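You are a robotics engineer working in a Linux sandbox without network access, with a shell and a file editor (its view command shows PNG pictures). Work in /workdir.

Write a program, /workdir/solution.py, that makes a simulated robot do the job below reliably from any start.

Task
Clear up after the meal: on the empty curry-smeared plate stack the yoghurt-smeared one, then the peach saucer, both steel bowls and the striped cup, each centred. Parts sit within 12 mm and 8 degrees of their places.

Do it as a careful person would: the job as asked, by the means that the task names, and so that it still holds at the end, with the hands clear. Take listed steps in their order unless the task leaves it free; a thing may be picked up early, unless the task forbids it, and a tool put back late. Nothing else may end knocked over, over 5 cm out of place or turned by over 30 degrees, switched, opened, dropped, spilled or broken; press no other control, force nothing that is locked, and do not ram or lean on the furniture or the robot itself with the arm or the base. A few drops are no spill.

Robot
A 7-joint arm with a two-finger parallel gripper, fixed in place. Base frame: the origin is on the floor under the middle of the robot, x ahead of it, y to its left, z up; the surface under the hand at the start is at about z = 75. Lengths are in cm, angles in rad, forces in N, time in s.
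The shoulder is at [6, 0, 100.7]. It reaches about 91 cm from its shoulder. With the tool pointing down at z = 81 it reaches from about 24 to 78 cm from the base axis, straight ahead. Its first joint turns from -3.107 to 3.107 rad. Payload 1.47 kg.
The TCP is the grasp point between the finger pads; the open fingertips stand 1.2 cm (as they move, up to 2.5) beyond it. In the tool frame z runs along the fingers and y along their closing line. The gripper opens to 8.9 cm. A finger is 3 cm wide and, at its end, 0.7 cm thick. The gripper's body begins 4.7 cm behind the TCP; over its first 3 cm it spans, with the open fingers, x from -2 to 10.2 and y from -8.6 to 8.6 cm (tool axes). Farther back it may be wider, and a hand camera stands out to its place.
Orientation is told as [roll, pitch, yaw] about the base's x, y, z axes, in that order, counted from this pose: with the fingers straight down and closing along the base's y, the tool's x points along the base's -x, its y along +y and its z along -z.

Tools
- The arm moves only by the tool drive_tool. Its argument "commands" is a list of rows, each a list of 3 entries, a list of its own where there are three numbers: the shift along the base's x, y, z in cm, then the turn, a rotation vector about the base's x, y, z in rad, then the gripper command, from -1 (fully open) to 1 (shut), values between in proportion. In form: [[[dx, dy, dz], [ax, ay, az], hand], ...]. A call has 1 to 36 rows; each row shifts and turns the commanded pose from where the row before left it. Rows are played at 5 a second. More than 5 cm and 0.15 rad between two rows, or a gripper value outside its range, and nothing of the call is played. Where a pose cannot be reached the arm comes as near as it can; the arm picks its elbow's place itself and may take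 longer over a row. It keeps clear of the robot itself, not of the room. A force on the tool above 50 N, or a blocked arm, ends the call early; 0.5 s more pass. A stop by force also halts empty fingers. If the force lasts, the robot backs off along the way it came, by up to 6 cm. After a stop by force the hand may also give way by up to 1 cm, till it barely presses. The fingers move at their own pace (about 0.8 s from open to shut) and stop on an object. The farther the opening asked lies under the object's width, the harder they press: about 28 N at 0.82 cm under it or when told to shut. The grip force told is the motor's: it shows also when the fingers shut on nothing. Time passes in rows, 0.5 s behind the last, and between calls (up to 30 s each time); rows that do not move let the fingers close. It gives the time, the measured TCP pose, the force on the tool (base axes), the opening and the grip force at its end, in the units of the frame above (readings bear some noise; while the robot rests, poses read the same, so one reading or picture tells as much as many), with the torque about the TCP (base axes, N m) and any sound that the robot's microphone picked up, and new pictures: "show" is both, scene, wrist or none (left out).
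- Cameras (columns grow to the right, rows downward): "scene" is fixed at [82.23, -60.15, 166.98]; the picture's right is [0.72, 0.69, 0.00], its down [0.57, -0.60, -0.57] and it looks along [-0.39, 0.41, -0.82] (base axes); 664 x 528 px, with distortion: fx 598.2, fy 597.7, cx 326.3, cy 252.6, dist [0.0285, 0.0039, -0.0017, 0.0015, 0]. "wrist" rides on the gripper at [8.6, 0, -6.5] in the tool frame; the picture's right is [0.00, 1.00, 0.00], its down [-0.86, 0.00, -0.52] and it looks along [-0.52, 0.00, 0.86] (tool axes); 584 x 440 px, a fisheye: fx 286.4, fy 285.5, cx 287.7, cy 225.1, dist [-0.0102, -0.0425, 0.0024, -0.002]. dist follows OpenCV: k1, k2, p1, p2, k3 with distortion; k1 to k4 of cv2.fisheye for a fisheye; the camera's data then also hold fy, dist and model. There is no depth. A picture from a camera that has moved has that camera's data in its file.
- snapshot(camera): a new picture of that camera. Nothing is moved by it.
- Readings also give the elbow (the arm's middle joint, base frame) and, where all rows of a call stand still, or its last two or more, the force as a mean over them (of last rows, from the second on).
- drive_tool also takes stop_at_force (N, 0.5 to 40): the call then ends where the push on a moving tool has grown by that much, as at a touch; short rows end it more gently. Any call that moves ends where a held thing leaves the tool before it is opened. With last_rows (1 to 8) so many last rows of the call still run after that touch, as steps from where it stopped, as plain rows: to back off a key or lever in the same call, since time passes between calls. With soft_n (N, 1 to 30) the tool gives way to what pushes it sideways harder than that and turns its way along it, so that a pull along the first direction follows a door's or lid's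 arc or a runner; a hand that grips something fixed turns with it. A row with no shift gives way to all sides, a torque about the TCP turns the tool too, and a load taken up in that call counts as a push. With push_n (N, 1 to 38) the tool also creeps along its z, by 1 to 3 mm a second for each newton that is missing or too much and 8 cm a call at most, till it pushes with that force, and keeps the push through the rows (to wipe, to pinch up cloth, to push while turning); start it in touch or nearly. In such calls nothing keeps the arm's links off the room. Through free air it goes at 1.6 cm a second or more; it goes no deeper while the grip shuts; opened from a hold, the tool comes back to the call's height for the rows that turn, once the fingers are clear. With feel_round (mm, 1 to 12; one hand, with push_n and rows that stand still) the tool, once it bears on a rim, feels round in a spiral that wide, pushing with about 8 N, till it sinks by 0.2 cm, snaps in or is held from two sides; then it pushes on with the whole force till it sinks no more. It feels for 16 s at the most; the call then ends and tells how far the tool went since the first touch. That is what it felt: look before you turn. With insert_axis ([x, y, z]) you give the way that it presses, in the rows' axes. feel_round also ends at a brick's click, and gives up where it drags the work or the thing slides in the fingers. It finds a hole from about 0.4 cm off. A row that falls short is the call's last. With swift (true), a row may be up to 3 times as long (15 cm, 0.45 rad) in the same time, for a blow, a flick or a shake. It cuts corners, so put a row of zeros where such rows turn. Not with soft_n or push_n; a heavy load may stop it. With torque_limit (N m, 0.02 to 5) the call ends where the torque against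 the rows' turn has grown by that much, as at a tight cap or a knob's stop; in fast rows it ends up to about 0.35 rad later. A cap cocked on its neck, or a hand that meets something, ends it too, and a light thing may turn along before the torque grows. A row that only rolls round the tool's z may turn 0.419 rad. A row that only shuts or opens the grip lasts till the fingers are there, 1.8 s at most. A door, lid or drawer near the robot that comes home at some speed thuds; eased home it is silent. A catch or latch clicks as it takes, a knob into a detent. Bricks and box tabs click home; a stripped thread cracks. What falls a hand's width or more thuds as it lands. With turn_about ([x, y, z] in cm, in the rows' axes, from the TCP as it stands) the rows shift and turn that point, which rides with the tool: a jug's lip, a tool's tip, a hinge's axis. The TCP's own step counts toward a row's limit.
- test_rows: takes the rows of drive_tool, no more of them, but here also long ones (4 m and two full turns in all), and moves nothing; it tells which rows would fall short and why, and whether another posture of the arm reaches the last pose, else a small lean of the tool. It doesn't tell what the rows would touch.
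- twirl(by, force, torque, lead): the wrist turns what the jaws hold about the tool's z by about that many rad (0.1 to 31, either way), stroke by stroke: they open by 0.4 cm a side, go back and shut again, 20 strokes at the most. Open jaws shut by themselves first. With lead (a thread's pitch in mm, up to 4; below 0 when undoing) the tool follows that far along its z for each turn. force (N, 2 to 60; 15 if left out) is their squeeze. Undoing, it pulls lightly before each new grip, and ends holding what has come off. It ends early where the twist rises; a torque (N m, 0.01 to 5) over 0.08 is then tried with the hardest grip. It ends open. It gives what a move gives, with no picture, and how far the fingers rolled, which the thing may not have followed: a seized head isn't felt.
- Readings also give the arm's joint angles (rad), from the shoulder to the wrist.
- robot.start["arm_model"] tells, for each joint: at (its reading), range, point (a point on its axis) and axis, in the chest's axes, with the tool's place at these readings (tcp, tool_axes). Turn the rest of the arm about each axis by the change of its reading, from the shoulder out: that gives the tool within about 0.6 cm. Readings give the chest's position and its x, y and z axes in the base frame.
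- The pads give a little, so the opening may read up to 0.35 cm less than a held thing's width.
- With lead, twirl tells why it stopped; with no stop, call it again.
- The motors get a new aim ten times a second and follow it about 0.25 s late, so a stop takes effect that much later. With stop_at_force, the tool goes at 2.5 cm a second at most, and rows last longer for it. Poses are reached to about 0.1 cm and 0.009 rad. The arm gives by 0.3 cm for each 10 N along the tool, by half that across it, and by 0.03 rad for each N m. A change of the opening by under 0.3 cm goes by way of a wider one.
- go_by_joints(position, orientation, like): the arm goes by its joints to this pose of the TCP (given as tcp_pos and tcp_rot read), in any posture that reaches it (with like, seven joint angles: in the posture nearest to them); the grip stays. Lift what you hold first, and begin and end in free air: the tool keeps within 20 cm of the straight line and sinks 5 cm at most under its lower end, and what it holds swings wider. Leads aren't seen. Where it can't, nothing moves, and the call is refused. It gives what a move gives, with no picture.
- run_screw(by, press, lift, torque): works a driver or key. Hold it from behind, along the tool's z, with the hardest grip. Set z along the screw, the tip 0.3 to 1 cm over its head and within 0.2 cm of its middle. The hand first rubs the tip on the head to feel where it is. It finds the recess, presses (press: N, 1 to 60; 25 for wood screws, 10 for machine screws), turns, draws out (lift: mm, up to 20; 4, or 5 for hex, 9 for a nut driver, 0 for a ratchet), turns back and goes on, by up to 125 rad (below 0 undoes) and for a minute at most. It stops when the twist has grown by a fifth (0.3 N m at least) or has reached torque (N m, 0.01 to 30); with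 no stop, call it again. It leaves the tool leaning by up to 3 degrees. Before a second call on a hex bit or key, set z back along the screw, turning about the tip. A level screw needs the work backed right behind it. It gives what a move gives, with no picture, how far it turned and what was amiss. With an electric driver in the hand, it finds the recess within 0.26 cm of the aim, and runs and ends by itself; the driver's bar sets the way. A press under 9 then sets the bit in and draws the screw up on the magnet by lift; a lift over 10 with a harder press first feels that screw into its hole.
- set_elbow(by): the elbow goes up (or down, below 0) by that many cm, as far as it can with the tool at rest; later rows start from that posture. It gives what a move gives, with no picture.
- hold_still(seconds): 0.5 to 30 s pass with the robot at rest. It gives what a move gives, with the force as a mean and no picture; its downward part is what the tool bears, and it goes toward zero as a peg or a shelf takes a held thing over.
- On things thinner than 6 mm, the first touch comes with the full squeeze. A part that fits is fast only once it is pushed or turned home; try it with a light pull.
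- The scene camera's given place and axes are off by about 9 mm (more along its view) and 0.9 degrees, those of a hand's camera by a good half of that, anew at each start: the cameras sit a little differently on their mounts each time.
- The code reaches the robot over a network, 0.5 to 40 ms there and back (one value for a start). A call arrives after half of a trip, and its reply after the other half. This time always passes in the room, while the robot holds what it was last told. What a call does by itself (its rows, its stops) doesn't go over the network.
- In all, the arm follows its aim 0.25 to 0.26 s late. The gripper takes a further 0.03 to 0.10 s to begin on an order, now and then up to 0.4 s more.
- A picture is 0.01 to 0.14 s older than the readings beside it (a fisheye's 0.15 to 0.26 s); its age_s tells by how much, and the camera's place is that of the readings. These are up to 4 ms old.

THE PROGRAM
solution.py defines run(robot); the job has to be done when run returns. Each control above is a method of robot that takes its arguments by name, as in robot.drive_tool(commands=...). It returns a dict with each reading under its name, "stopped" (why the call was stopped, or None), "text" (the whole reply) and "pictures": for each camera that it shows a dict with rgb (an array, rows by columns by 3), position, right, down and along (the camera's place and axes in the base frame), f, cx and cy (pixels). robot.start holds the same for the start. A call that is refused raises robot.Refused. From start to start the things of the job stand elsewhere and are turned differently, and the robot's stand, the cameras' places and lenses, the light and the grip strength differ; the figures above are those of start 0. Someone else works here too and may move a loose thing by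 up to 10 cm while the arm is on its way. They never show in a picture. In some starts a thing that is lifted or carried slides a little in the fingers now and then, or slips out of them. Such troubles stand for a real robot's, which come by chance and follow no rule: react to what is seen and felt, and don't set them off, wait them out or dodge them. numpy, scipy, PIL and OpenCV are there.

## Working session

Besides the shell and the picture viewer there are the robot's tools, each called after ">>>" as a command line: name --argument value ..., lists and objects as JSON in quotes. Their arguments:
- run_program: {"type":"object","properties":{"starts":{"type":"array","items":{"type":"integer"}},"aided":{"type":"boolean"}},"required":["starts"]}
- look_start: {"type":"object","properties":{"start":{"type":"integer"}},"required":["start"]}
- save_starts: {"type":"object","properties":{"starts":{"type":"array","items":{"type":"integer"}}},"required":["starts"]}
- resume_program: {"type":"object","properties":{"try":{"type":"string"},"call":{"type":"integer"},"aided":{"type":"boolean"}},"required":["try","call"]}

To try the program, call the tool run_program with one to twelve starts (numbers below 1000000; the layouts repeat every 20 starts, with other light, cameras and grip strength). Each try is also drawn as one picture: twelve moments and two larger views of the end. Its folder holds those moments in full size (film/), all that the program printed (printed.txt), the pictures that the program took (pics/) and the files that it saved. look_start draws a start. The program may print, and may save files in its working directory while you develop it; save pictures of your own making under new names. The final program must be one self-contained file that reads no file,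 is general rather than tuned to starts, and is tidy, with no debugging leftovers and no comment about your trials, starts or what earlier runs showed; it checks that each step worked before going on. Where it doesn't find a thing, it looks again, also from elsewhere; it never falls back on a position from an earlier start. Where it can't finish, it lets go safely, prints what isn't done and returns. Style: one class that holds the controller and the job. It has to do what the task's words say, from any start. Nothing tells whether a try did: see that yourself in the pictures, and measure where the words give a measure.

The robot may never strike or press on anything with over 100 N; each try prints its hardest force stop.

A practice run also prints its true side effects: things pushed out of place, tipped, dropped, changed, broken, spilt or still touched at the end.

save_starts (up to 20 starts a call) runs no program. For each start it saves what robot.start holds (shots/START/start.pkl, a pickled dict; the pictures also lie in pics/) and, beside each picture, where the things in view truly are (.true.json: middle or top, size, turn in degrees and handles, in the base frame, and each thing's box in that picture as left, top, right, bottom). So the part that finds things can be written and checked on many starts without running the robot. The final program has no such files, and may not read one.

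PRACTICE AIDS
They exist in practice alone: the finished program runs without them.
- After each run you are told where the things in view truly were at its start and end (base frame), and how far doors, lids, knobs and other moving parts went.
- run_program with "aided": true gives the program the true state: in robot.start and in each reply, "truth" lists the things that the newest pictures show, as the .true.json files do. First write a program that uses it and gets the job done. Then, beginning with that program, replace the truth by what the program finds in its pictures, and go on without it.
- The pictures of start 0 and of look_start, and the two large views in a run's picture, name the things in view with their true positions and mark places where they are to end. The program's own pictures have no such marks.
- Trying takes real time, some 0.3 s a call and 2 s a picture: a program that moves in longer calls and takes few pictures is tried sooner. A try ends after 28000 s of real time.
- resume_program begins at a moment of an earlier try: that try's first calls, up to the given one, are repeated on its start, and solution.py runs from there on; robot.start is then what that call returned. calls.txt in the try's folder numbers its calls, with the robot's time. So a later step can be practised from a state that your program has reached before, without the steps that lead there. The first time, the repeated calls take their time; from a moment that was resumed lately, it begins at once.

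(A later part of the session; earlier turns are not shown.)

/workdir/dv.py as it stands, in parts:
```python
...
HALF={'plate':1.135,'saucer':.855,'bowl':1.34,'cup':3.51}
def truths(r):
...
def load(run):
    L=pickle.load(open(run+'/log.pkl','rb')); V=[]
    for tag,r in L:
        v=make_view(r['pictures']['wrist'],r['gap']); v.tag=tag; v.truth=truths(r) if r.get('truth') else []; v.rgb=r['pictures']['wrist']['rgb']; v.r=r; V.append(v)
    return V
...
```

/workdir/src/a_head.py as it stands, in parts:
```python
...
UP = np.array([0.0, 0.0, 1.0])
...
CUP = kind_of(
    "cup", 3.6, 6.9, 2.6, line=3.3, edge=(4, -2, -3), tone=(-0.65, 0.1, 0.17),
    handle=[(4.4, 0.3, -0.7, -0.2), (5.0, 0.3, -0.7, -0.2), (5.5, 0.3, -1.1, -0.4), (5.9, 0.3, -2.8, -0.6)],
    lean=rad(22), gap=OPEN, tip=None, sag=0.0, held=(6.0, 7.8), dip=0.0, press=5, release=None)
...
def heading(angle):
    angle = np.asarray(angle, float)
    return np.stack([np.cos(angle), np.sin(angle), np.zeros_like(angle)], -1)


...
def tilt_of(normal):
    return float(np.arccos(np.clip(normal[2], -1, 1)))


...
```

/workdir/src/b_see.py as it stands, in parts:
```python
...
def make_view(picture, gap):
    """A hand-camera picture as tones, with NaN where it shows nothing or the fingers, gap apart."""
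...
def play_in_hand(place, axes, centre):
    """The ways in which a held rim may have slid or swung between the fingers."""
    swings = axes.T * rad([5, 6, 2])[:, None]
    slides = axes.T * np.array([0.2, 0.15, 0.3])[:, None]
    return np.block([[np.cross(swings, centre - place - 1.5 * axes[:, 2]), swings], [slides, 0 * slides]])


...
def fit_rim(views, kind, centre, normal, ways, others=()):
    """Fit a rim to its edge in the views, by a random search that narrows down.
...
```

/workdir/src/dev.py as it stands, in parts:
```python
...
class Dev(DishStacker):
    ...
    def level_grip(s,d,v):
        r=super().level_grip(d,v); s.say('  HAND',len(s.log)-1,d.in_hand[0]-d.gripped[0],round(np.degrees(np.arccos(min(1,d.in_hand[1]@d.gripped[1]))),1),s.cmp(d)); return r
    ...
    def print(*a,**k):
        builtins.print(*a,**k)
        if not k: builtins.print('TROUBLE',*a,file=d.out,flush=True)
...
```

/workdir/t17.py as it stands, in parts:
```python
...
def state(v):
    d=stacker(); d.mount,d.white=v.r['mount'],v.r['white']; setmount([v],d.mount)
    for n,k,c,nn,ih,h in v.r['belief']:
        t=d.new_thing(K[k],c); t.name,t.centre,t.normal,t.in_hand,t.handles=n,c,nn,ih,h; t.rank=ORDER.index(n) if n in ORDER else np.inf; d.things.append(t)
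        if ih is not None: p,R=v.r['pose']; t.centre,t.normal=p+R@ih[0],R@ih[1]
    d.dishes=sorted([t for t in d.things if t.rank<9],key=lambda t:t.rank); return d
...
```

```bash
cd /workdir && cat src/d_find.py
```

```text
    # ------------------------------------------------------------ finding things

    def look(self):
        view = make_view(self.robot.snapshot(camera="wrist")["pictures"]["wrist"], self.reading["finger_gap"])
        view.eye, view.axes = mounted(view.given, self.mount)
        return view

    def look_at(self, target, distance=24.0, slant=rad(28)):
        """Two pictures of a place, from different sides."""
        views = []
        for _ in range(2):
            self.travel(*self.viewpoint(target, distance, slant, views))
            views.append(self.look())
        self.views += views
        self.review(views)
        return views

    def others(self, thing):
        """What may hide a thing: all but itself and the dishes that belong under it."""
        return [other for other in self.things if other is not thing and other.rank >= thing.rank]

    def measure(self, views, kind, centre, normal, ways, others=()):
        """A fitted rim, with its quality (0 to 1) by edge and colour; a near hand may shade it."""
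        rim = fit_rim(views, kind, centre, normal, ways, others)
        tone = inner_tone(views, kind, rim, kind.rings, others) - self.white
        if np.linalg.norm(views[0].eye - centre) < 22:
            tone[0] += np.clip(kind.tone[0] - tone[0], 0, 0.6)
        rim.quality = rim.score * likeness(tone, np.array(kind.tone)) * min(1.0, rim.seen / 0.3)
        return rim

    def sightings(self, views, kind, around, reach, others=()):
        """Groups of rims of a kind that the views show in one place each, the surest first."""
        groups = []
        for view in views:
            middle = view.eye * LEVEL + (TABLE + kind.height) * UP if around is None else around
            span = min(reach, 1.1 * (view.eye[2] - middle[2]) + apart(view.eye, middle))
            for centre in rim_candidates(view, kind, middle, span):
                rim = self.measure([view], kind, centre, UP, freedom(0.4, 0.6), others)
                rim.view, rim.weight = view, rim.quality ** 2 * rim.seen
                if rim.quality > 0.3:
                    near = [group for group in groups if apart(group[0].centre, rim.centre) < 2.5]
                    if not near:
                        groups.append([rim])
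                    elif near[0][-1].view is not view:
                        near[0].append(rim)
        return sorted(groups, key=lambda group: -sum(rim.weight for rim in group))

    def note_landmark(self, thing, view, rim):
        """Keep a clear sighting of a dish that stands on the table, to tell the camera's mount."""
        if thing.kind.name in DISH_NAMES and rim.quality > 0.45 and rim.seen > 0.7:
            if not thing.landmark:
                self.landmarks.append((TABLE + thing.kind.height, thing.landmark))
            thing.landmark.append((view.given, view.axes @ (rim.centre - view.eye)))

    def calibrate(self, views):
        """Find the camera's mount at which all sightings of each landmark agree."""
        def misfit(mount):
            errors = [mount / [0.6, 0.6, 0.9, 0.008, 0.008, 0.008]]
            for height, sightings in self.landmarks:
                poses = [mounted(given, mount) for given, _ in sightings]
                rays = np.array([local @ axes for (_, local), (_, axes) in zip(sightings, poses)])
                seen = np.array([eye for eye, _ in poses]) + rays - height * UP
                size = np.linalg.norm(rays, axis=1)[:, None, None]
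                weight = np.eye(3) - 0.7 * rays[:, :, None] * rays[:, None] / size ** 2
                weight /= 0.03 + 0.003 * size
                target = (weight @ seen[:, :, None]).ravel()
                design = weight[:, :, :2].reshape(-1, 2)
                errors.append(target - design @ np.linalg.lstsq(design, target, rcond=None)[0])
            return np.concatenate(errors)

        self.mount = least_squares(misfit, self.mount, loss="soft_l1", x_scale="jac").x
        for view in views:
            view.eye, view.axes = mounted(view.given, self.mount)

    def sweep(self, middle, radius, span):
        """Pictures from high over the table, on an arc round the robot."""
        side = -1 if self.joints()[6] > 0 else 1
        bearings = middle + side * (np.arange(-span, span + 0.01, 0.4) - 0.1)
        if abs(bearings[0] - self.joints()[0]) > abs(bearings[-1] - self.joints()[0]):
            bearings = bearings[::-1]
        first = len(self.views)
        for bearing in bearings:
            eye = self.shoulder * LEVEL + radius * heading(bearing) + (TABLE + 50) * UP
            try:
                self.travel(*camera_pose(eye, eye - UP, bearing + side * np.pi / 2))
            except RuntimeError:
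                continue
            self.views.append(self.look())
        return self.views[first:]

    def take_stock(self, views):
        """List what the views show on the table; gives the names of the kinds that are missing."""
        tones = np.vstack([view.colour[::4, ::4].reshape(-1, 3) for view in views])
        low, high = np.nanpercentile(tones[:, 0], [70, 95])
        self.white = np.median(tones[(tones[:, 0] > low) & (tones[:, 0] < high)], 0)
        self.things, self.landmarks, missing = [], [], []
        for kind, count in WANTED + [(BREAD_BOWL, 1)]:
            for group in self.sightings(views, kind, None, 55):
                weights = [rim.weight for rim in group]
                centre = np.average([rim.centre for rim in group], 0, weights)
                thing = self.new_thing(kind, centre)
                taken = any(apart(centre, other.centre) < max(kind.radius, other.kind.radius)
                            for other in self.things)
                if taken or sum(weights) < 0.25:
                    continue
                floor = inner_tone([rim.view for rim in group], kind, thing, (0.15, 0.3, 0.45))
                if kind is PLATE and not np.hypot(*(floor - self.white)[1:]) < 0.12:
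                    self.things.append(self.new_thing(FULL_PLATE, centre))
                elif count:
                    count -= 1
                    self.things.append(thing)
                    for rim in group:
                        self.note_landmark(thing, rim.view, rim)
            if count and kind is not BREAD_BOWL:
                missing.append(kind.name)
        self.calibrate(views)
        return missing

    @staticmethod
    def new_thing(kind, centre):
        return Record(name=kind.name, kind=kind, centre=np.r_[centre[:2], TABLE + kind.height],
                      normal=UP, handles=HEADINGS, rank=np.inf, landmark=[], since=0,
                      origin=np.r_[centre[:2], TABLE], gripped=None, in_hand=None, handles_in_hand=None,
                      failed=[], mends=0, slides=0)

    def refine_stock(self):
        """Place all that stands on the table more exactly, with its handles."""
        for thing in self.things:
            if thing.kind.line:
                thing.centre = self.measure(self.views[thing.since:], thing.kind, thing.centre, UP,
                                            freedom(0.5), self.others(thing)).centre
        for thing in self.things:
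            if thing.kind.handle:
                self.find_handle(thing)

    def find_handle(self, thing):
        """Keep every direction in which the handle may well point."""
        angles = np.arange(120) * rad(3)
        evidence = sum(handle_evidence(view, thing, self.others(thing), angles)
                       for view in self.views[thing.since:])
        evidence = gaussian_filter1d(evidence, 0.7, mode="wrap")
        peaks = (evidence >= np.roll(evidence, 1)) & (evidence >= np.roll(evidence, -1))
        likely = angles[peaks & (evidence > 0.7 * evidence.max())]
        thing.handles = likely if evidence.max() > 0.1 else HEADINGS

    def find_holder(self, views):
        """Mark where the bright pink toothpick holder lies."""
        middle = np.mean([thing.centre for thing in self.things], 0) * LEVEL + (TABLE + 1.5) * UP
        points = level_grid(middle, 60, 0.5)
        votes = np.zeros(points.shape[:2])
        for view in views:
            tones = colours_at(view, project(view, points)) - self.white
            pink = (tones[..., 1] > 0.45) & (tones[..., 2] < -0.1)
            votes += np.where(np.isnan(tones[..., 0]), 0, np.where(pink, 1, -0.5))
        left = points[cv2.erode((votes > 0.7).astype(np.uint8), np.ones((3, 3))) > 0]
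        while len(left):
            end = left[np.linalg.norm(left - left.mean(0), axis=1).argmax()]
            centre = left[np.linalg.norm(left - end, axis=1) < 1.8].mean(0)
            self.things.append(self.new_thing(PINK_PATCH, centre))
            left = left[np.linalg.norm(left - centre, axis=1) > 1.8]

    def find(self, thing, views, ways, reach=14.0, askew=False):
        """The rim of a thing, at its last place or within reach of it; None if the views don't show it."""
        kind, others = thing.kind, self.others(thing)
        twins = [other.centre for other in self.things if other.kind is kind and other is not thing]

        def fit(centre, normal, ways=ways):
            rim = self.measure(views, kind, centre, normal, ways, others)
            if any(np.linalg.norm((rim.centre - twin) / [2, 2, 0.3]) < 1 for twin in twins):
                rim.quality = 0.0
            return rim

        rims = [fit(thing.centre, thing.normal)]
        if rims[0].quality < 0.55:
            groups = self.sightings(views, kind, thing.centre, reach, others)
            rims += [fit(group[0].centre, UP) for group in groups]
        if askew and max(rim.quality for rim in rims) < 0.58:
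            for normal in unit(UP + np.r_[0.35 * heading(HEADINGS[::4]), 0.8 * heading(HEADINGS[::2])]):
                around = thing.centre + kind.foot * np.sin(tilt_of(normal)) * UP
                rims += [fit(centre, normal, freedom(0.7, 0.9, rad(6))) for view in views
                         for centre in rim_candidates(view, kind, around, 9, normal, count=1)]
        best = max(rims, key=lambda rim: rim.quality - 0.2 * tilt_of(rim.normal))
        return best if best.quality > 0.4 else None

    def relocate(self, thing, centre, normal=UP, since=None):
        """Note a thing's place; if it has moved, the views before since no longer show it."""
        if apart(centre, thing.centre) > 1.2:
            thing.landmark, thing.failed, thing.handles = [], [], HEADINGS
            thing.since = len(self.views) if since is None else since
        thing.centre, thing.normal = centre, normal

    def review(self, views):
        """Let new pictures improve the camera's mount, and follow dishes that were moved on the table."""
        for thing in self.things:
            kind = thing.kind
            if kind.name not in DISH_NAMES or abs(thing.centre[2] - kind.height - TABLE) > 0.01:
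                continue
            steep = [view for view in views
                     if apart(view.eye, thing.centre) < min(50, 2 * (view.eye[2] - thing.centre[2]))]
            rims = [self.measure([view], kind, thing.centre, UP, freedom(0.5, 0.5), self.others(thing))
                    for view in steep]
            for view, rim in zip(steep, rims):
                if apart(rim.centre, thing.centre) < 1.2:
                    self.note_landmark(thing, view, rim)
            plain = [view for view, rim in zip(steep, rims) if rim.seen > 0.7]
            if plain and max(rim.quality for rim in rims) < 0.3:
                rim = self.find(thing, plain, freedom(0.5))
                if rim and rim.quality > 0.6 and abs(rim.centre[2] - thing.centre[2]) < 0.6:
                    self.relocate(thing, rim.centre * LEVEL + thing.centre * UP)
        self.calibrate(self.views + views)

    def locate(self, dish):
        """Find a dish wherever it now is, looking from farther off and at last over the whole table."""
        standing = (TABLE + dish.kind.height) * UP
        for distance, reach in ((24, 14), (32, 22), (None, 70), (24, 14)):
            first = len(self.views)
            if distance:
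                views = self.look_at(dish.centre, distance)
            else:
                views = self.sweep(self.bearing(), 42, 1.4)
            rim = self.find(dish, views, freedom(0.6, 0.5, rad(4)), reach, askew=bool(distance))
            if rim is None:
                dish.centre, dish.normal = dish.centre * LEVEL + standing, UP
                continue
            far = apart(rim.centre, dish.centre) > 14
            self.relocate(dish, rim.centre, rim.normal, first)
            doubt = 0.3 if apart(rim.centre, self.dishes[0].centre) < PLATE.radius else 0.7
            if abs(rim.centre[2] - standing[2]) < doubt and tilt_of(rim.normal) < rad(6):
                level = fit_rim(views, dish.kind, rim.centre * LEVEL + standing, UP, freedom(0.3),
                                self.others(dish))
                dish.centre, dish.normal, dish.origin = level.centre, UP, level.centre - dish.kind.height * UP
            if distance and not far:
                return views
        raise RuntimeError(f"the {dish.name} isn't to be seen")

    def find_stack(self, dish, views, noise=0.0):
        """Follow the stack under a dish by its upper plate; tells whether the views show it."""
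        plate = self.dishes[min(dish.rank - 1, 1)]
        rim = self.find(plate, views, freedom(0.5, 0.1))
        if rim and apart(rim.centre, plate.centre) > noise:
            shift = (rim.centre - plate.centre) * LEVEL
            for under in self.dishes[:dish.rank]:
                self.relocate(under, under.centre + shift, under.normal)
        return rim is not None
```

```bash
cd /workdir && cat src/e_job.py; cat src/dev.py; cat u8.py t17.py dv.py lg.sh ed1.py
```

```text
    # ------------------------------------------------------------ handling a dish

    def holding(self, dish):
        low, high = dish.kind.held
        return low < self.reading["finger_gap"] < high and self.reading["finger_force"] > 5

    def still_there(self, dish, noise):
        """Look from where the hand is; tells whether the dish stands about where it was thought to."""
        view, before = self.look(), dish.centre
        rim = self.find(dish, [view], freedom(0.5, 0.1))
        if rim and apart(rim.centre, before) > noise:
            self.relocate(dish, rim.centre * LEVEL + before * UP, dish.normal)
        return rim is not None and apart(dish.centre, before) < 1.2

    def sight_handle(self, cup):
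        """Look till it is plain how the cup's handle lies; among dishes, its last known way is surer."""
        if len(cup.handles) == 1 and self.on_stack(cup):
            return
        for slant in (40, 25, None):
            self.find_handle(cup)
            if slant is None or abs(np.sin(cup.handles - cup.handles[0])).max() < 0.3:
                return
            self.look_at(cup.centre, slant=rad(slant))

    def prepare_grip(self, dish):
        """The heading and side of the grip on a dish; one that is hemmed in is first slid clear."""
        if dish.kind.handle:
            self.sight_handle(dish)
        cost, angle, side = self.choose_grip(dish)
        for _ in range(2):
            if cost < HEMMED_IN or not dish.kind.tip or self.on_stack(dish):
                break
            spot, cost_there = self.freer_spot(dish)
            if max(cost_there, self.press_pose(dish, spot)[0]) > min(0.8 * cost, TOO_TIGHT):
                break
            self.nudge(dish, spot)
            dish.centre, dish.landmark, dish.failed, dish.since = spot, [], [], len(self.views)
            self.locate(dish)
            cost, angle, side = self.choose_grip(dish)
        if cost > TOO_TIGHT:
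            dish.failed = []
            raise RuntimeError(f"there is no room to take the {dish.name}")
        return angle, side

    def pick_up(self, dish):
        """Take the dish and lift it, looking at it again at each stage."""
        kind = dish.kind
        angle, side = self.prepare_grip(dish)
        offset, axes = (upright_to(dish.normal) @ spin(angle) @ part for part in grip_in_dish(kind, side))
        back = offset - APPROACH * axes[:, 2]
        self.set_opening(kind.gap)
        self.travel(dish.centre + back + HOVER * UP, axes)
        for step, noise in ((back, 0.0), (offset, 0.6)):
            if not self.still_there(dish, noise):
                raise RuntimeError(f"the {dish.name} has been moved")
            place = dish.centre + step
            self.drive([(place, axes, kind.gap)], pace=0.5, stop_at_force=3)
            if np.linalg.norm(self.pose()[0] - place) > 0.45:
                dish.failed.append(angle)
                raise RuntimeError(f"the hand met something on its way to the {dish.name}")
        if not self.still_there(dish, 1.2):
            raise RuntimeError(f"the {dish.name} has been moved")
        dish.landmark = []
        if kind.tip is None:
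            self.set_opening(2 * kind.radius - 0.9)
            self.shift(2.5 * UP, pace=0.8, rest=2)
        else:
            self.set_opening(0.0)
            sag = turn(kind.sag * np.cross(UP, heading(angle))) @ upright_to(dish.normal).T
            self.drive([(place + 0.8 * UP, axes, 0.0), (place + 2.3 * UP, sag @ axes, 0.0)], 0.6, rest=2)
        if not self.holding(dish):
            dish.failed.append(angle)
            raise RuntimeError(f"the fingers missed the {dish.name}")
        dish.gripped = dish.in_hand = hanging(kind, side)
        dish.handles_in_hand = heading(dish.handles) @ axes

    def level_grip(self, dish, view):
        """Measure the dish in the hand; gives the tool's pose, counted from its levelled rim."""
        if not self.holding(dish):
            raise RuntimeError(f"the {dish.name} slipped out")
        place, axes = self.pose()
        guesses = [(dish.gripped, 0, 1, 0.05), (dish.in_hand, 0, 1, 0.1), (dish.in_hand, 0, 3, 0.15)]
        guesses += [(dish.gripped, drop, 1.5, 0.2) for drop in (1, 2, 3)]
        score = 0.3
        for (middle, normal), drop, play, lead in guesses:
            centre = place + axes @ middle - drop * UP
            rim = fit_rim([view], dish.kind, centre, axes @ normal, play * play_in_hand(place, axes, centre))
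            if rim.score > score + lead:
                slide = axes.T @ (rim.centre - place) - dish.gripped[0]
                trust = slide @ slide / (slide @ slide + 0.25)  # a small slide is mostly the picture's error
                score, dish.in_hand = rim.score, (dish.gripped[0] + trust * slide, axes.T @ rim.normal)
        dish.centre, dish.normal = place + axes @ dish.in_hand[0], axes @ dish.in_hand[1]
        level = upright_to(dish.normal).T
        return level @ (place - dish.centre), level @ axes

    def carry(self, dish, grip, seat):
        """Carry the held dish a stretch of the best way to seat; the last stretch is a short one."""
        grid = self.carry_map(dish, grip, seat)
        grid.cost[grid.starts[0]] = 1.0
        if apart(seat, dish.origin) < 0.1:  # there is room where it came from
            grid.cost[grid.goals] = 1.0
        goal_costs = self.set_down_costs(dish, grip, seat)
        self.raise_elbow()
        for _ in range(8):
            total, way = cheapest_way(grid, np.where(HEADINGS == 0, 0, np.inf), goal_costs)
            if not np.isfinite(total):
                raise RuntimeError(f"there is no way to carry the {dish.name}")
            if grid.room[way[0]] < 1 and len(way) > 1:  # no room to rise on the spot
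                way = way[1:]
            short = self.first_short([(grid.places[n], grid.axes[n]) for n in way])
            if short is None:
                break
            grid.cost[np.linalg.norm(grid.places - grid.places[way[short]], axis=1) < 2.5] += 60
        far = sum(apart(grid.spots[n], seat) > 2 * dish.kind.radius + 3 for n in way)
        way = way if far < 4 else way[:far if far < 14 else 10]
        self.drive([(grid.places[n], grid.axes[n], self.opening) for n in way], pace=1.2, rest=1)

    def deliver(self, dish, spot=None):
        """Bring the held dish to the stack or to spot, centre it there, lower it by touch and let go."""
        kind, corrections = dish.kind, 0
        for _ in range(16):
            view = self.look()
            grip = self.level_grip(dish, view)
            if spot is None and apart(dish.centre, self.seat(dish)) < 3:
                if not self.find_stack(dish, [view], noise=0.6):
                    raise RuntimeError("the stack isn't to be seen")
            seat = self.seat(dish) if spot is None else spot
            slid = np.linalg.norm(dish.in_hand[0] - dish.gripped[0]) > 1.5 and spot is None
            if slid and dish.slides < 2 and apart(dish.centre, dish.origin) < apart(dish.centre, seat):
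                dish.slides += 1
                raise RuntimeError(f"the {dish.name} has slid in the fingers")
            if apart(dish.centre, seat) >= 3:
                self.review([view])
                self.carry(dish, grip, seat)
                continue
            place, axes = set_down_pose(kind, grip, seat)
            here, tool = self.aim = self.pose()
            askew = np.linalg.norm(step_between((here, tool), (place, axes))[1])
            if corrections == 3 or apart(place, here) < 0.3 and askew < rad(2.5):
                break
            corrections += 1
            over = np.r_[place[:2], max(here[2], place[2] + 2.8)]
            self.drive([(over, axes, self.opening)], pace=1.0, rest=2)
        else:
            raise RuntimeError(f"the {dish.name} doesn't get to its place")
        self.drive([(np.r_[place[:2], here[2]], axes, self.opening)])
        touched = self.drive([(place - 0.8 * UP, axes, self.opening)], pace=0.3, stop_at_force=kind.press)
        if spot is None and not (touched and self.pose()[0][2] < place[2] + 2.2):
            raise RuntimeError(f"the {dish.name} didn't meet the stack at its height")
        handles = dish.handles_in_hand @ axes.T
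        dish.centre, dish.normal, dish.since = seat + kind.height * UP, UP, len(self.views)
        dish.handles = np.arctan2(handles[:, 1], handles[:, 0])
        self.let_go(dish)

    def let_go(self, dish):
        """Open, and draw the outer finger from under the rim while it turns steep, so it drags nothing."""
        place, axes = self.aim = self.pose()
        middle, dish.in_hand = dish.in_hand[0], None
        if dish.kind.release is None:
            self.set_opening(OPEN)
            self.shift(7 * UP, pace=1.0)
            return
        out = unit(-(axes @ middle) * LEVEL)
        side = np.sign(axes[:, 1] @ (out - UP))

        def outer_tip(gap):
            return np.array([0, side * gap / 2, fingertip_reach(gap)])

        self.opening = self.reading["finger_gap"]
        tip, steps = place + axes @ outer_tip(self.opening), []
        for outward, rise, lean, gap in dish.kind.release:
            tip = tip + outward * out + rise * UP
            axes = turn(lean * np.cross(UP, out)) @ axes
            steps.append((tip - axes @ outer_tip(gap), axes, gap))
        self.drive(steps[:1], pace=0.3, rest=2)
        self.drive(steps[1:-1], pace=0.5)
        self.drive(steps[-1:])

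    def nudge(self, dish, goal):
        """Press on the floor of a dish with the shut fingers, and draw it to goal."""
        cost, place, axes, shift = self.press_pose(dish, goal)
        if cost > TOO_TIGHT:
            raise RuntimeError(f"there is no room to press on the {dish.name}")
        self.set_opening(0.3)
        self.travel(place + HOVER * UP, axes)
        if not self.on_stack(dish) and not self.still_there(dish, 1.2):
            raise RuntimeError(f"the {dish.name} has been moved")
        self.drive([(place + 1.2 * UP, axes, 0.3)], pace=0.5, stop_at_force=3)
        if not self.drive([(place - 1.0 * UP, axes, 0.3)], pace=0.2, stop_at_force=3):
            raise RuntimeError(f"the fingers didn't meet the {dish.name}")
        self.shift(shift, pace=max(0.15, np.linalg.norm(shift) / 30), rest=4, push_n=6)
        self.aim = self.pose()
        self.drive([(self.aim[0] + 0.3 * UP, axes, 1.2)], rest=2)
        self.shift(HOVER * UP, pace=1.0)

    def clear_hand(self, dish):
        """After a trouble: put back what the hand holds, or else set it down, and draw the hand away."""
        for _ in range(2):
            if dish.in_hand and self.holding(dish):
                with suppress(RuntimeError):
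                    self.shift(UP, pace=1.0, rest=1)
                with suppress(RuntimeError):
                    return self.deliver(dish, dish.origin)
        if dish.in_hand and self.holding(dish):
            with suppress(RuntimeError):
                self.shift(-12 * UP, pace=0.4, stop_at_force=2)
        place, axes = self.aim = self.pose()
        if dish.in_hand:
            dish.centre = place + axes @ dish.in_hand[0]
            dish.centre[2] = (self.seat(dish)[2] if self.on_stack(dish) else TABLE) + dish.kind.height
            dish.normal, dish.in_hand, dish.handles, dish.since = UP, None, HEADINGS, len(self.views)
        self.set_opening(max(self.opening, dish.kind.gap))
        if place[2] < TABLE + 12:
            self.shift(-2.5 * axes[:, 2], pace=0.5, stop_at_force=8)
            self.shift(HOVER * UP, pace=0.5, stop_at_force=8)
        self.back_out()

    # ------------------------------------------------------------ the job

    def bearing(self):
        """The direction from the shoulder to the spot of the table that the fixed camera looks at."""
        scene = self.robot.start["pictures"]["scene"]
        eye, along = np.array(scene["position"]), np.array(scene["along"])
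        middle = eye + along * (TABLE - eye[2]) / along[2] - self.shoulder
        return np.arctan2(middle[1], middle[0])

    def survey(self):
        """Find the dishes and what stands round them, and put the dishes in the stack's order."""
        self.shift(max(0.0, TABLE + 37 - self.aim[0][2]) * UP, pace=4)
        self.set_opening(0.4)
        for radius, span in ((42, 1.2), (54, 1.4), (32, 1.8)):
            self.sweep(self.bearing(), radius, span)
            missing = self.take_stock(self.views) if self.views else DISH_NAMES
            if not missing:
                break
        if set(missing) & set(DISH_NAMES):
            raise RuntimeError(f"not found: {', '.join(missing)}")
        self.refine_stock()
        self.floor = TABLE
        plates, saucer, bowls, cup = ([thing for thing in self.things if thing.kind is kind]
                                      for kind in (PLATE, SAUCER, BOWL, CUP))
        plates = self.tell_plates(plates)
        bowls.sort(key=lambda bowl: apart(bowl.centre, plates[0].centre))
        self.dishes = plates + saucer + bowls + cup
        for rank, (dish, name) in enumerate(zip(self.dishes, ORDER)):
            dish.rank, dish.name = rank, name
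        self.find_holder(self.views)
        self.outline = ConvexHull([thing.centre[:2] for thing in self.things]).equations

    def tell_plates(self, plates):
        """The two empty plates: the curry plate, then the one with the bright smear of yoghurt."""
        for target in ((plates[0].centre + plates[1].centre) / 2, plates[0].centre, plates[1].centre):
            self.look_at(target, 30, rad(25))
            self.refine_stock()
            smears = [smear(self.views[plate.since:], plate, self.others(plate)) for plate in plates]
            if np.max(smears) > max(2.2 * np.min(smears), 0.008):
                break
        if not np.max(smears) > 1.4 * np.min(smears):
            raise RuntimeError("the yoghurt plate can't be told from the curry plate")
        return [plates[n] for n in np.argsort(smears)]

    def misfit(self, dish):
        """How far a dish is off the stack's axis or the dish under it (cm), and its lean (degrees)."""
        foot = dish.centre - dish.kind.height / 2 * (dish.normal + UP)
        aside = max(apart(foot, self.dishes[rank].centre) for rank in (0, dish.rank - 1))
        return np.hypot(aside, foot[2] - self.seat(dish)[2]), np.degrees(tilt_of(dish.normal))

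    def inspect(self, dish):
        """Locate a dish and, if it is on the stack, the stack under it; gives its misfit."""
        views = self.locate(dish)
        if dish.rank > 1 and self.on_stack(dish):
            self.find_stack(dish, views)
        elif dish.rank == 1 and self.misfit(dish)[0] < 2.5 and self.misfit(dish)[1] < 2.5:
            if abs(dish.centre[2] - PLATE.height - self.seat(dish)[2]) < 0.3:  # nested, so on one axis
                self.relocate(self.dishes[0], dish.centre * LEVEL + self.dishes[0].centre * UP)
        return self.misfit(dish)

    def work_on(self, dish):
        """Look at a dish and do the next thing for it.

        Gives 1 if it sits centred and level, -1 if the dish under it is to be seen to again, else 0.
        """
        off, lean = self.inspect(dish)
        slack = min(3, dish.mends + 2 * (dish is self.dishes[-1]))  # nothing is built on the top dish
        if off < 0.7 + 0.08 * slack and lean < 4.2 + 0.75 * slack:
            self.disturbed = False
            return 1
        if self.on_stack(dish):
            dish.mends += 1
            limits = (6, 6, 6, 1.5) if dish.kind.tip else (1.5, 0)  # what is mended in place, try by try
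            if off < limits[(dish.mends - 1) % len(limits)]:
                if dish.kind.tip:
                    self.nudge(dish, self.seat(dish))
                    return 0
            elif dish.rank > 1:
                self.pick_up(dish)
                self.deliver(dish, dish.origin)
                return -1
        elif self.disturbed and dish.rank > 1:
            self.disturbed = False
            return -1
        self.pick_up(dish)
        self.deliver(dish)
        return 0

    def recover(self, dish):
        """Free the hand after a trouble; if a dish was in it, the stack may have been disturbed."""
        self.disturbed = self.disturbed or dish.in_hand is not None
        self.clear_hand(dish)
        if self.disturbed:
            self.find_stack(dish, self.look_at(self.seat(dish), 30))

    def run(self):
        rank, troubles = 1, 0
        try:
            self.survey()
        except RuntimeError as trouble:
            print(f"Nothing is stacked: {trouble}.")
            return
        for _ in range(50):
            dish = self.dishes[rank]
            try:
                rank += self.work_on(dish)
            except RuntimeError as trouble:
                print(f"{dish.name}: {trouble}")
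                troubles += 1
                for _ in range(2):
                    with suppress(RuntimeError):
                        self.recover(dish)
                        break
            if rank == len(self.dishes):
                print("All dishes are stacked on the curry plate.")
                return
            if troubles == 14:
                break
        print(f"Not stacked: {', '.join(ORDER[rank:])}.")


def run(robot):
    DishStacker(robot).run()


import pickle, time, traceback
np.set_printoptions(precision=2,suppress=True,linewidth=200)
TN={'first steel bowl':'steel bowl','second steel bowl':'steel bowl','bowl':'steel bowl','cup':'striped cup','saucer':'peach saucer'}
HALF={'plate':1.135,'saucer':.855,'bowl':1.34,'cup':3.51}
FAKE=()
class Dev(DishStacker):
    def __init__(s,robot):
        super().__init__(robot); s.log=[]; s.out=open('log.txt','w'); s.tag='survey'; s.truth=robot.start.get('truth') or []
    def say(s,*a): print(*a,file=s.out,flush=True)
    def command(s,name,**k):
        t0=s.reading['time_s']
        try: r=super().command(name,**k)
        except RuntimeError as e: s.say('REFUSED',name,str(k)[:200],e); raise
        x=''
        if name=='go_by_joints': x=f"dq {abs(s.joints()-k['like']).max():.2f}"
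        s.say('   .',name[:5],f"t {r['time_s']} dt {r['time_s']-t0:.1f}",s.pose()[0],r['finger_gap'],r['contact_force'],'q',s.joints(),x,(r['stopped'] or '')[:80],[v for k,v in r.items() if 'reach' in k] or '')
        return r
    def look(s):
        r=s.robot.snapshot(camera='wrist'); r['pose']=s.pose(); r['gap']=s.reading['finger_gap']; r['mount']=s.mount; r['white']=s.white
        r['belief']=[(t.name,t.kind.name,t.centre.copy(),t.normal.copy(),t.in_hand,t.handles) for t in s.things]
        s.log.append((s.tag,r)); s.truth=r.get('truth') or []
        v=make_view(r['pictures']['wrist'],r['gap']); v.eye,v.axes=mounted(v.given,s.mount); return v
    def cmp(s,d):
        ts=[t for t in s.truth if t['name']==TN.get(d.name,d.name)]
        if not ts: return ''
        mid=d.centre-HALF[d.kind.name]*d.normal
        def c(t): return np.array(t['centre'])-(1.35*heading(rad(t['yaw'])) if d.kind is CUP else 0)
        t=min(ts,key=lambda t:np.linalg.norm(c(t)-mid))
        x=f" handle {np.degrees(d.handles)[:3]}/{t['yaw']}" if d.kind is CUP and d.in_hand is None else ''
        return f"err {mid-c(t)} tilt {np.degrees(tilt_of(d.normal)):.1f}/{t['tilt']}{x}"
    def find(s,t,views,ways,reach=14.,askew=False):
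        r=super().find(t,views,ways,reach,askew)
        s.say('  find',len(s.log)-1,t.name,'NONE' if r is None else f'q{r.quality:.2f} s{r.score:.2f} seen{r.seen:.2f} d {r.centre-t.centre}'); return r
    def survey(s):
        super().survey(); s.say('mount',s.mount)
        for t in s.things: s.say('THING',t.name,t.centre,np.degrees(t.handles)[:4] if t.kind.handle else '')
    def inspect(s,d):
        s.tag='look '+d.name; r=super().inspect(d); s.say('INSPECT',d.name,d.centre,np.array(r),s.cmp(d),'| base',s.cmp(s.dishes[min(d.rank-1,1)]))
        if d.rank in FAKE and r[0]<1 and not hasattr(d,'faked'): d.faked=1; s.say('TROUBLE (pretended misfit)'); return 7,0
        return r
    def still_there(s,d,noise):
        s.tag='hover '+d.name; r=super().still_there(d,noise); s.say('  HOVER',r,s.cmp(d)); return r
    def choose_grip(s,d):
        r=super().choose_grip(d); s.say('  GRIP',round(np.degrees(r[1])),r[2],'cost',round(min(r[0],1e6)),np.degrees(d.handles)[:4] if d.kind.handle else ''); return r
    def deliver(s,d,spot=None):
        s.tag='hand '+d.name; return super().deliver(d,spot)
    def level_grip(s,d,v):
        r=super().level_grip(d,v); s.say('  HAND',len(s.log)-1,d.in_hand[0]-d.gripped[0],round(np.degrees(np.arccos(min(1,d.in_hand[1]@d.gripped[1]))),1),s.cmp(d)); return r
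    def let_go(s,d):
        p,R=s.pose(); s.say('  LETGO',p+R@d.in_hand[0]-d.kind.height*UP-s.seat(d)); super().let_go(d)
    def nudge(s,d,goal):
        s.say('NUDGE',d.name,(goal-d.centre)[:2]); super().nudge(d,goal)
    def clear_hand(s,d):
        s.tag='trouble'; s.look(); super().clear_hand(d)
    def first_short(s,p):
        r=super().first_short(p)
        if r is not None: s.say('SHORT',r,len(p),p[r][0])
        return r
def run(robot):
    global print
    import builtins
    d=Dev(robot); t=time.time()
    def print(*a,**k):
        builtins.print(*a,**k)
        if not k: builtins.print('TROUBLE',*a,file=d.out,flush=True)
    try: d.run()
    except Exception: d.say(traceback.format_exc()); print('CRASH')
    finally: d.say('real',time.time()-t,'MB',__import__('resource').getrusage(0).ru_maxrss//1024); pickle.dump(d.log,open('log.pkl','wb'))
from t17 import *
V=load(sys.argv[1]); ims=[]
for i in map(int,sys.argv[2].split(',')):
    v=V[i]; d=state(v); t=d.dishes[5]
    tr=[x for x in v.truth if x.kind is CUP][0]
    f=d.measure([v],CUP,t.centre,t.normal,freedom(.5,.1),d.others(t))
    print(i,v.tag,f's {f.score:.2f} seen {f.seen:.2f} q {f.quality:.2f}',inner_tone([v],CUP,f,CUP.rings,d.others(t))-d.white,'dist',np.linalg.norm(v.eye-t.centre).round(1),'tilt',tr.tilt)
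    im=draw(v,[(CUP,tr)],(0,0,255)); im=draw(v,[(CUP,f)])
    ims.append(cv2.resize(im[120:440,120:460],None,fx=1.5,fy=1.5,interpolation=cv2.INTER_CUBIC))
mont(ims,3)
from dv import *
K={k.name:k for k in (PLATE,SAUCER,BOWL,CUP,FULL_PLATE,BREAD_BOWL,TEAL_JUG,PINK_JUG,PINK_PATCH)}
def state(v):
    d=stacker(); d.mount,d.white=v.r['mount'],v.r['white']; setmount([v],d.mount)
    for n,k,c,nn,ih,h in v.r['belief']:
        t=d.new_thing(K[k],c); t.name,t.centre,t.normal,t.in_hand,t.handles=n,c,nn,ih,h; t.rank=ORDER.index(n) if n in ORDER else np.inf; d.things.append(t)
        if ih is not None: p,R=v.r['pose']; t.centre,t.normal=p+R@ih[0],R@ih[1]
    d.dishes=sorted([t for t in d.things if t.rank<9],key=lambda t:t.rank); return d
if __name__=='__main__':
  ims=[]
  for run,ids in(('runs/010_start2',(14,36,38)),('runs/010_start5',(70,85,99))):
    V=load(run)
    for i in ids:
        v=V[i]; d=state(v); t=d.dishes[1]; f=d.measure([v],PLATE,t.centre,t.normal,freedom(.5,.1),d.others(t))
        print(i,f.score,f.seen,f.quality,inner_tone([v],PLATE,f,(.7,.8,.9),d.others(t))-d.white,np.linalg.norm(v.eye-t.centre))
        ims.append(draw(v,[(PLATE,f)]+[(x.kind,x) for x in d.dishes[3:]]))
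  mont(ims,3)
import pickle,glob,time,json,sys,warnings
exec(''.join(open(f'src/{n}.py').read() for n in ('a_head','b_see','c_arm','d_find','e_job')))
np.set_printoptions(precision=2,suppress=True,linewidth=200)
KIND={'curry plate':PLATE,'yoghurt plate':PLATE,'peach saucer':SAUCER,'steel bowl':BOWL,'striped cup':CUP}
HALF={'plate':1.135,'saucer':.855,'bowl':1.34,'cup':3.51}
def truths(r):
    out=[]
    for t in r['truth']:
        k=KIND.get(t['name']); c=np.array(t.get('centre',[0,0,0]),float); h=None
        if t['name']=='water jug':
            k=TEAL_JUG if t['size'][2]<23 else PINK_JUG; y=rad(t['yaw']); c=c+(0.9 if k is TEAL_JUG else 2.2)*heading(y); c[2]=75+k.height/2; h=y+np.pi
        if k is None: continue
        c[2]+=HALF.get(k.name,k.height/2)
        if k is CUP: h=rad(t['yaw']); c-=1.35*heading(h)
        out.append(Record(name=t['name'],kind=k,centre=c,normal=UP.copy(),tilt=t['tilt'],handle=h))
    return out
def load(run):
    L=pickle.load(open(run+'/log.pkl','rb')); V=[]
    for tag,r in L:
        v=make_view(r['pictures']['wrist'],r['gap']); v.tag=tag; v.truth=truths(r) if r.get('truth') else []; v.rgb=r['pictures']['wrist']['rgb']; v.r=r; V.append(v)
    return V
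RUNS=sorted(glob.glob('runs/009_*'))
def draw(v,fits,col=(0,255,0)):
    if not hasattr(v,'im'):
        v.im=v.rgb[:,:,::-1].copy(); v.im[np.isnan(v.colour[...,0])]//=2; v.im[np.isnan(v.colour[...,0]),0]+=50
        cv2.putText(v.im,v.tag,(3,14),0,.5,(0,255,255),1)
    for k,f in fits:
        for p in project(v,circle(f.centre,f.normal,k.line or k.radius,48)): cv2.circle(v.im,tuple(int(x*16) for x in p),12,col,-1,shift=4)
        if hasattr(f,'score'): cv2.putText(v.im,f'{k.name[:2]}{f.score:.2f}',tuple(int(x) for x in project(v,f.centre)-[22,0]),0,.42,col,1)
    return v.im
def mont(ims,cols):
    ims=list(ims)
    while len(ims)%cols: ims.append(0*ims[0])
    cv2.imwrite('v/s.png',np.vstack([np.hstack(ims[i:i+cols]) for i in range(0,len(ims),cols)]))
def setmount(V,m):
    for v in V: v.eye,v.axes=mounted(v.given,m)
def frame(V):
    S=[v for v in V if v.tag=='survey']
    cu=[t for v in S for t in v.truth if t.name=='curry plate'][0]; yo=[t for v in S for t in v.truth if t.name=='yoghurt plate'][0]
    ey=unit(cu.centre-yo.centre); ex=np.cross(ey,UP); return yo.centre*[1,1,0]-29.6*ex-19.5*ey,ex,ey
def alltruth(V):
    T=[]
    for v in V:
        if v.tag in('survey','plates'):
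            for t in v.truth:
                if all(apart(t.centre,u.centre)>3 for u in T): T.append(t)
    o,ex,ey=frame(V); T.append(Record(name='bread',kind=BREAD_BOWL,centre=o+67*ex-21.5*ey+79.3*UP,normal=UP,tilt=0,handle=None)); return T
def stacker():
    return DishStacker(Record(start=pickle.load(open('shots/0/start.pkl','rb'))))
#!/bin/sh
for r in "$@"; do echo "== $r"; python3 - $r <<'P'
import sys,re
for l in open(sys.argv[1]+'/log.txt'):
    l=l.rstrip()
    if l.startswith('INSPECT'):
        m=re.match(r'INSPECT (.*?) \[(.*?)\] \[(.*?)\] (.*?)\|',l); off=float(m[3].split()[0])
        if off<12: print('  ',m[1][:12],m[3],m[4][:70])
    elif re.search('TROUBLE|NUDGE|SHORT|REFUSED|Error|^real|LETGO',l): print(l[:130])
P
done
import re
def sub(f,a,b,n=1):
    s=open(f).read(); assert s.count(a)>=1,(f,a); assert n==0 or s.count(a)==n,(f,a,s.count(a)); open(f,'w').write(s.replace(a,b))
A,B,C,D,E=(f'src/{n}.py' for n in('a_head','b_see','c_arm','d_find','e_job'))
```

```bash
cd /workdir && cat > w1.py <<'E'
from t17 import *
from multiprocessing import Pool
old={}; exec(open('src/a_head.py').read()+open('bak/b_see_026.py').read(),old)
def one(run):
    L=pickle.load(open(run+'/log.pkl','rb')); V=load(run); out=[]
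    for mode in ('old','new'):
        cur=None; last=None
        for i,v in enumerate(V):
            if not v.tag.startswith('hand'): last=None; continue
            if mode=='old':
                o=old['make_view'](v.r['pictures']['wrist']); v2=Record(**vars(v)); v2.colour=o.colour
            else: v2=v
            d=state(v2); name=v.tag[5:]; t=[x for x in d.dishes if x.name==name][0]
            if t.in_hand is None: continue
            if last is None: g=t.in_hand; ih=g
            last=i; t.gripped=g; t.in_hand=ih
            p,R=v.r['pose']; d.pose=lambda:(p,R); d.holding=lambda x:True
            d.level_grip(t,v2); ih=t.in_hand
            ts=[x for x in v.truth if x.kind is t.kind]
            if not ts: continue
            h=HALF[t.kind.name]; mid=t.centre-h*t.normal
            x=min(ts,key=lambda x:np.linalg.norm(x.centre-h*UP-mid)); e=mid-(x.centre-h*UP)
            out.append((mode,run,i,t.kind.name,np.hypot(*e[:2]),e[2],np.degrees(tilt_of(t.normal)),x.tilt))
    return out
if __name__=='__main__':
    runs=sorted(glob.glob('runs/02[016]_start*'))
    with Pool(6) as P: R=sum(P.map(one,runs),[])
    pickle.dump(R,open('w1.pkl','wb'))
    for k in ('plate','saucer','bowl','cup'):
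        for m in ('old','new'):
            a=np.array([r[4:] for r in R if r[0]==m and r[3]==k]); dt=abs(a[:,2]-a[:,3])
            print(k,m,len(a),'xy',np.percentile(a[:,0],[50,90,97,100]),'tilt',np.percentile(dt,[50,90,97,100]))
    for r in R:
        if r[3]=='cup' and (r[4]>.5 or abs(r[6]-r[7])>5): print(r[:4],np.array(r[4:]))
E
nproc; free -g | head -2; time python3 w1.py
```

```text
2
               total        used        free      shared  buff/cache   available
Mem:               3           0           2           0           1           3
plate old 60 xy [0.14 0.24 0.29 0.41] tilt [0.49 0.88 1.07 1.32]
plate new 60 xy [0.15 0.25 0.32 0.38] tilt [0.58 0.9  1.03 1.38]
saucer old 56 xy [0.17 0.29 0.35 0.36] tilt [0.66 0.99 1.1  1.47]
saucer new 56 xy [0.17 0.29 0.35 0.36] tilt [0.66 0.99 1.1  1.47]
bowl old 169 xy [0.27 0.34 0.39 0.46] tilt [0.54 1.31 1.55 2.37]
bowl new 169 xy [0.27 0.34 0.39 0.46] tilt [0.54 1.3  1.62 2.37]
cup old 86 xy [0.19 0.55 0.59 0.72] tilt [ 0.87  6.31 10.16 11.87]
cup new 86 xy [0.17 0.55 0.61 0.77] tilt [0.67 1.47 2.03 2.77]
('old', 'runs/020_start104', 77, 'cup') [ 0.42  0.03 11.13  1.  ]
('old', 'runs/020_start104', 78, 'cup') [ 0.24 -0.1   2.65 10.  ]
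('old', 'runs/020_start104', 80, 'cup') [ 0.05  0.01 12.87  1.  ]
('old', 'runs/020_start104', 86, 'cup') [0.7  0.07 1.79 1.  ]
('old', 'runs/020_start104', 87, 'cup') [0.72 0.11 1.02 1.  ]
('old', 'runs/020_start104', 88, 'cup') [0.59 0.18 0.76 0.  ]
('new', 'runs/020_start104', 78, 'cup') [ 0.53 -0.08  9.52 10.  ]
('new', 'runs/020_start104', 86, 'cup') [0.62 0.1  1.9  1.  ]
('new', 'runs/020_start104', 87, 'cup') [0.77 0.16 1.47 1.  ]
('new', 'runs/020_start104', 88, 'cup') [0.68 0.18 0.49 0.  ]
('old', 'runs/026_start203', 64, 'cup') [ 0.57 -0.14  0.2   0.  ]
('old', 'runs/026_start203', 66, 'cup') [ 0.59 -0.16  1.47  0.  ]
('old', 'runs/026_start203', 67, 'cup') [ 0.56 -0.15  0.17  1.  ]
('new', 'runs/026_start203', 64, 'cup') [ 0.57 -0.14  0.18  0.  ]
('new', 'runs/026_start203', 66, 'cup') [ 0.59 -0.16  1.47  0.  ]
('new', 'runs/026_start203', 67, 'cup') [ 0.56 -0.15  0.19  1.  ]
('old', 'runs/026_start214', 64, 'cup') [ 0.55 -0.17  0.28  0.  ]
('old', 'runs/026_start214', 65, 'cup') [ 0.57 -0.12  1.28  0.  ]
('old', 'runs/026_start214', 66, 'cup') [ 0.59 -0.09  0.56  2.  ]
('old', 'runs/026_start214', 67, 'cup') [ 0.57 -0.06  0.84  2.  ]
('new', 'runs/026_start214', 64, 'cup') [ 0.55 -0.17  0.34  0.  ]
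('new', 'runs/026_start214', 65, 'cup') [ 0.57 -0.12  1.25  0.  ]
('new', 'runs/026_start214', 66, 'cup') [ 0.55 -0.08  0.71  2.  ]
('new', 'runs/026_start214', 67, 'cup') [ 0.55 -0.05  1.15  2.  ]
('old', 'runs/026_start252', 69, 'cup') [ 0.16 -0.47  0.9   7.  ]
('old', 'runs/026_start252', 70, 'cup') [ 0.1  -0.5   1.91  8.  ]
('old', 'runs/026_start252', 71, 'cup') [ 0.02 -0.37  4.49 11.  ]
('old', 'runs/026_start252', 83, 'cup') [ 0.16  0.08 10.14  0.  ]
('old', 'runs/026_start252', 84, 'cup') [ 0.05  0.26  1.79 10.  ]
('old', 'runs/026_start252', 85, 'cup') [ 0.32  0.25  1.81 12.  ]
('old', 'runs/026_start252', 103, 'cup') [ 0.27 -0.27 11.19  0.  ]
('old', 'runs/026_start252', 104, 'cup') [ 0.27  0.    1.04 11.  ]
real	4m17.175s
user	8m20.771s
sys	0m6.538s
```

```bash
cd /workdir && cat > w2.py <<'E'
from t17 import *
for run in sorted(glob.glob('runs/02[016]_start*')):
    L=pickle.load(open(run+'/log.pkl','rb'))
    ids=[i for i,(t,r) in enumerate(L) if t=='hand striped cup']
    for i in (ids[-1],):
        tag,r=L[i]; v=make_view(r['pictures']['wrist'],r['gap']); v.r=r; v.truth=truths(r)
        d=state(v); t=d.dishes[5]; p,R=r['pose']
        g=[b for b in L[ids[0]][1]['belief'] if b[0]=='striped cup'][0][4]
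        c=p+R@g[0]
        f=fit_rim([v],CUP,c,R@g[1],play_in_hand(p,R,c))
        x=[x for x in v.truth if x.kind is CUP][0]; h=3.51
        tm=x.centre-h*UP
        print(run[5:],'nominal err',R.T@(c-h*(R@g[1])-tm),'fit err',R.T@(f.centre-h*f.normal-tm),f's{f.score:.2f} seen{f.seen:.2f}','handle in tool',(R.T@heading(x.handle)),x.tilt, 'lean',round(np.degrees(tilt_of(-R[:,2]))))
E
time python3 w2.py
```

```text
020_start104 nominal err [ 0.28 -0.01 -0.05] fit err [ 0.33 -0.04 -0.12] s0.85 seen0.79 handle in tool [-0.89  0.26  0.38] 1 lean 23
020_start105 nominal err [-0.2  -0.   -0.06] fit err [-0.24  0.07 -0.31] s0.86 seen0.74 handle in tool [-1.   -0.01 -0.03] 2 lean 2
020_start106 nominal err [0.2  0.01 0.09] fit err [ 0.17  0.02 -0.12] s0.84 seen0.72 handle in tool [-1.   -0.08  0.01] 1 lean 1
020_start107 nominal err [0.12 0.03 0.07] fit err [0.12 0.04 0.06] s0.87 seen0.79 handle in tool [-0.86  0.36  0.36] 1 lean 23
020_start108 nominal err [ 0.88 -0.04 -0.19] fit err [ 0.56 -0.04 -0.37] s0.94 seen0.68 handle in tool [ 0.99  0.12 -0.01] 1 lean 2
020_start109 nominal err [ 0.82 -0.26 -0.23] fit err [ 0.41  0.16 -0.55] s0.94 seen0.63 handle in tool [-1.   -0.07 -0.07] 2 lean 6
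021_start110 nominal err [0.2  0.02 0.02] fit err [ 0.19  0.02 -0.1 ] s0.84 seen0.72 handle in tool [-0.83  0.44  0.36] 1 lean 23
021_start111 nominal err [ 0.17 -0.02  0.1 ] fit err [ 0.2   0.08 -0.04] s0.84 seen0.75 handle in tool [-1.   -0.08  0.03] 2 lean 2
021_start112 nominal err [-0.06 -0.02  0.04] fit err [ 0.06 -0.04 -0.09] s0.86 seen0.72 handle in tool [-0.99 -0.12  0.  ] 0 lean 0
021_start113 nominal err [ 0.03 -0.04  0.14] fit err [ 0.11  0.1  -0.12] s0.86 seen0.72 handle in tool [-1.   -0.08 -0.01] 0 lean 0
021_start114 nominal err [ 0.43  0.02 -0.1 ] fit err [ 0.38 -0.09 -0.22] s0.87 seen0.79 handle in tool [ 0.86  0.34 -0.37] 1 lean 23
021_start115 nominal err [ 0.03 -0.01  0.13] fit err [-0.02  0.02 -0.29] s0.90 seen0.75 handle in tool [ 0.88 -0.31  0.37] 2 lean 23
026_start203 nominal err [ 0.51 -0.02 -0.05] fit err [ 0.48  0.04 -0.15] s0.86 seen0.73 handle in tool [ 0.86  0.35 -0.37] 1 lean 23
026_start214 nominal err [ 0.48  0.03 -0.13] fit err [ 0.46  0.01 -0.34] s0.92 seen0.72 handle in tool [ 0.86  0.34 -0.38] 2 lean 24
026_start222 nominal err [ 0.6   0.17 -0.05] fit err [ 0.25  0.03 -0.4 ] s0.93 seen0.70 handle in tool [-0.99  0.16  0.04] 2 lean 4
026_start251 nominal err [-0.06 -0.05  0.05] fit err [-0.05 -0.07 -0.26] s0.92 seen0.73 handle in tool [-1.   -0.08 -0.03] 2 lean 2
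026_start252 nominal err [-0.01 -0.16 -0.13] fit err [-0.01 -0.08 -0.32] s0.94 seen0.69 handle in tool [-0.98 -0.14 -0.14] 11 lean 8
026_start269 nominal err [-0.2   0.05  0.05] fit err [-0.16  0.06  0.15] s0.92 seen0.78 handle in tool [-0.84  0.43  0.35] 1 lean 22
real	0m1.987s
user	0m2.951s
sys	0m0.371s
```

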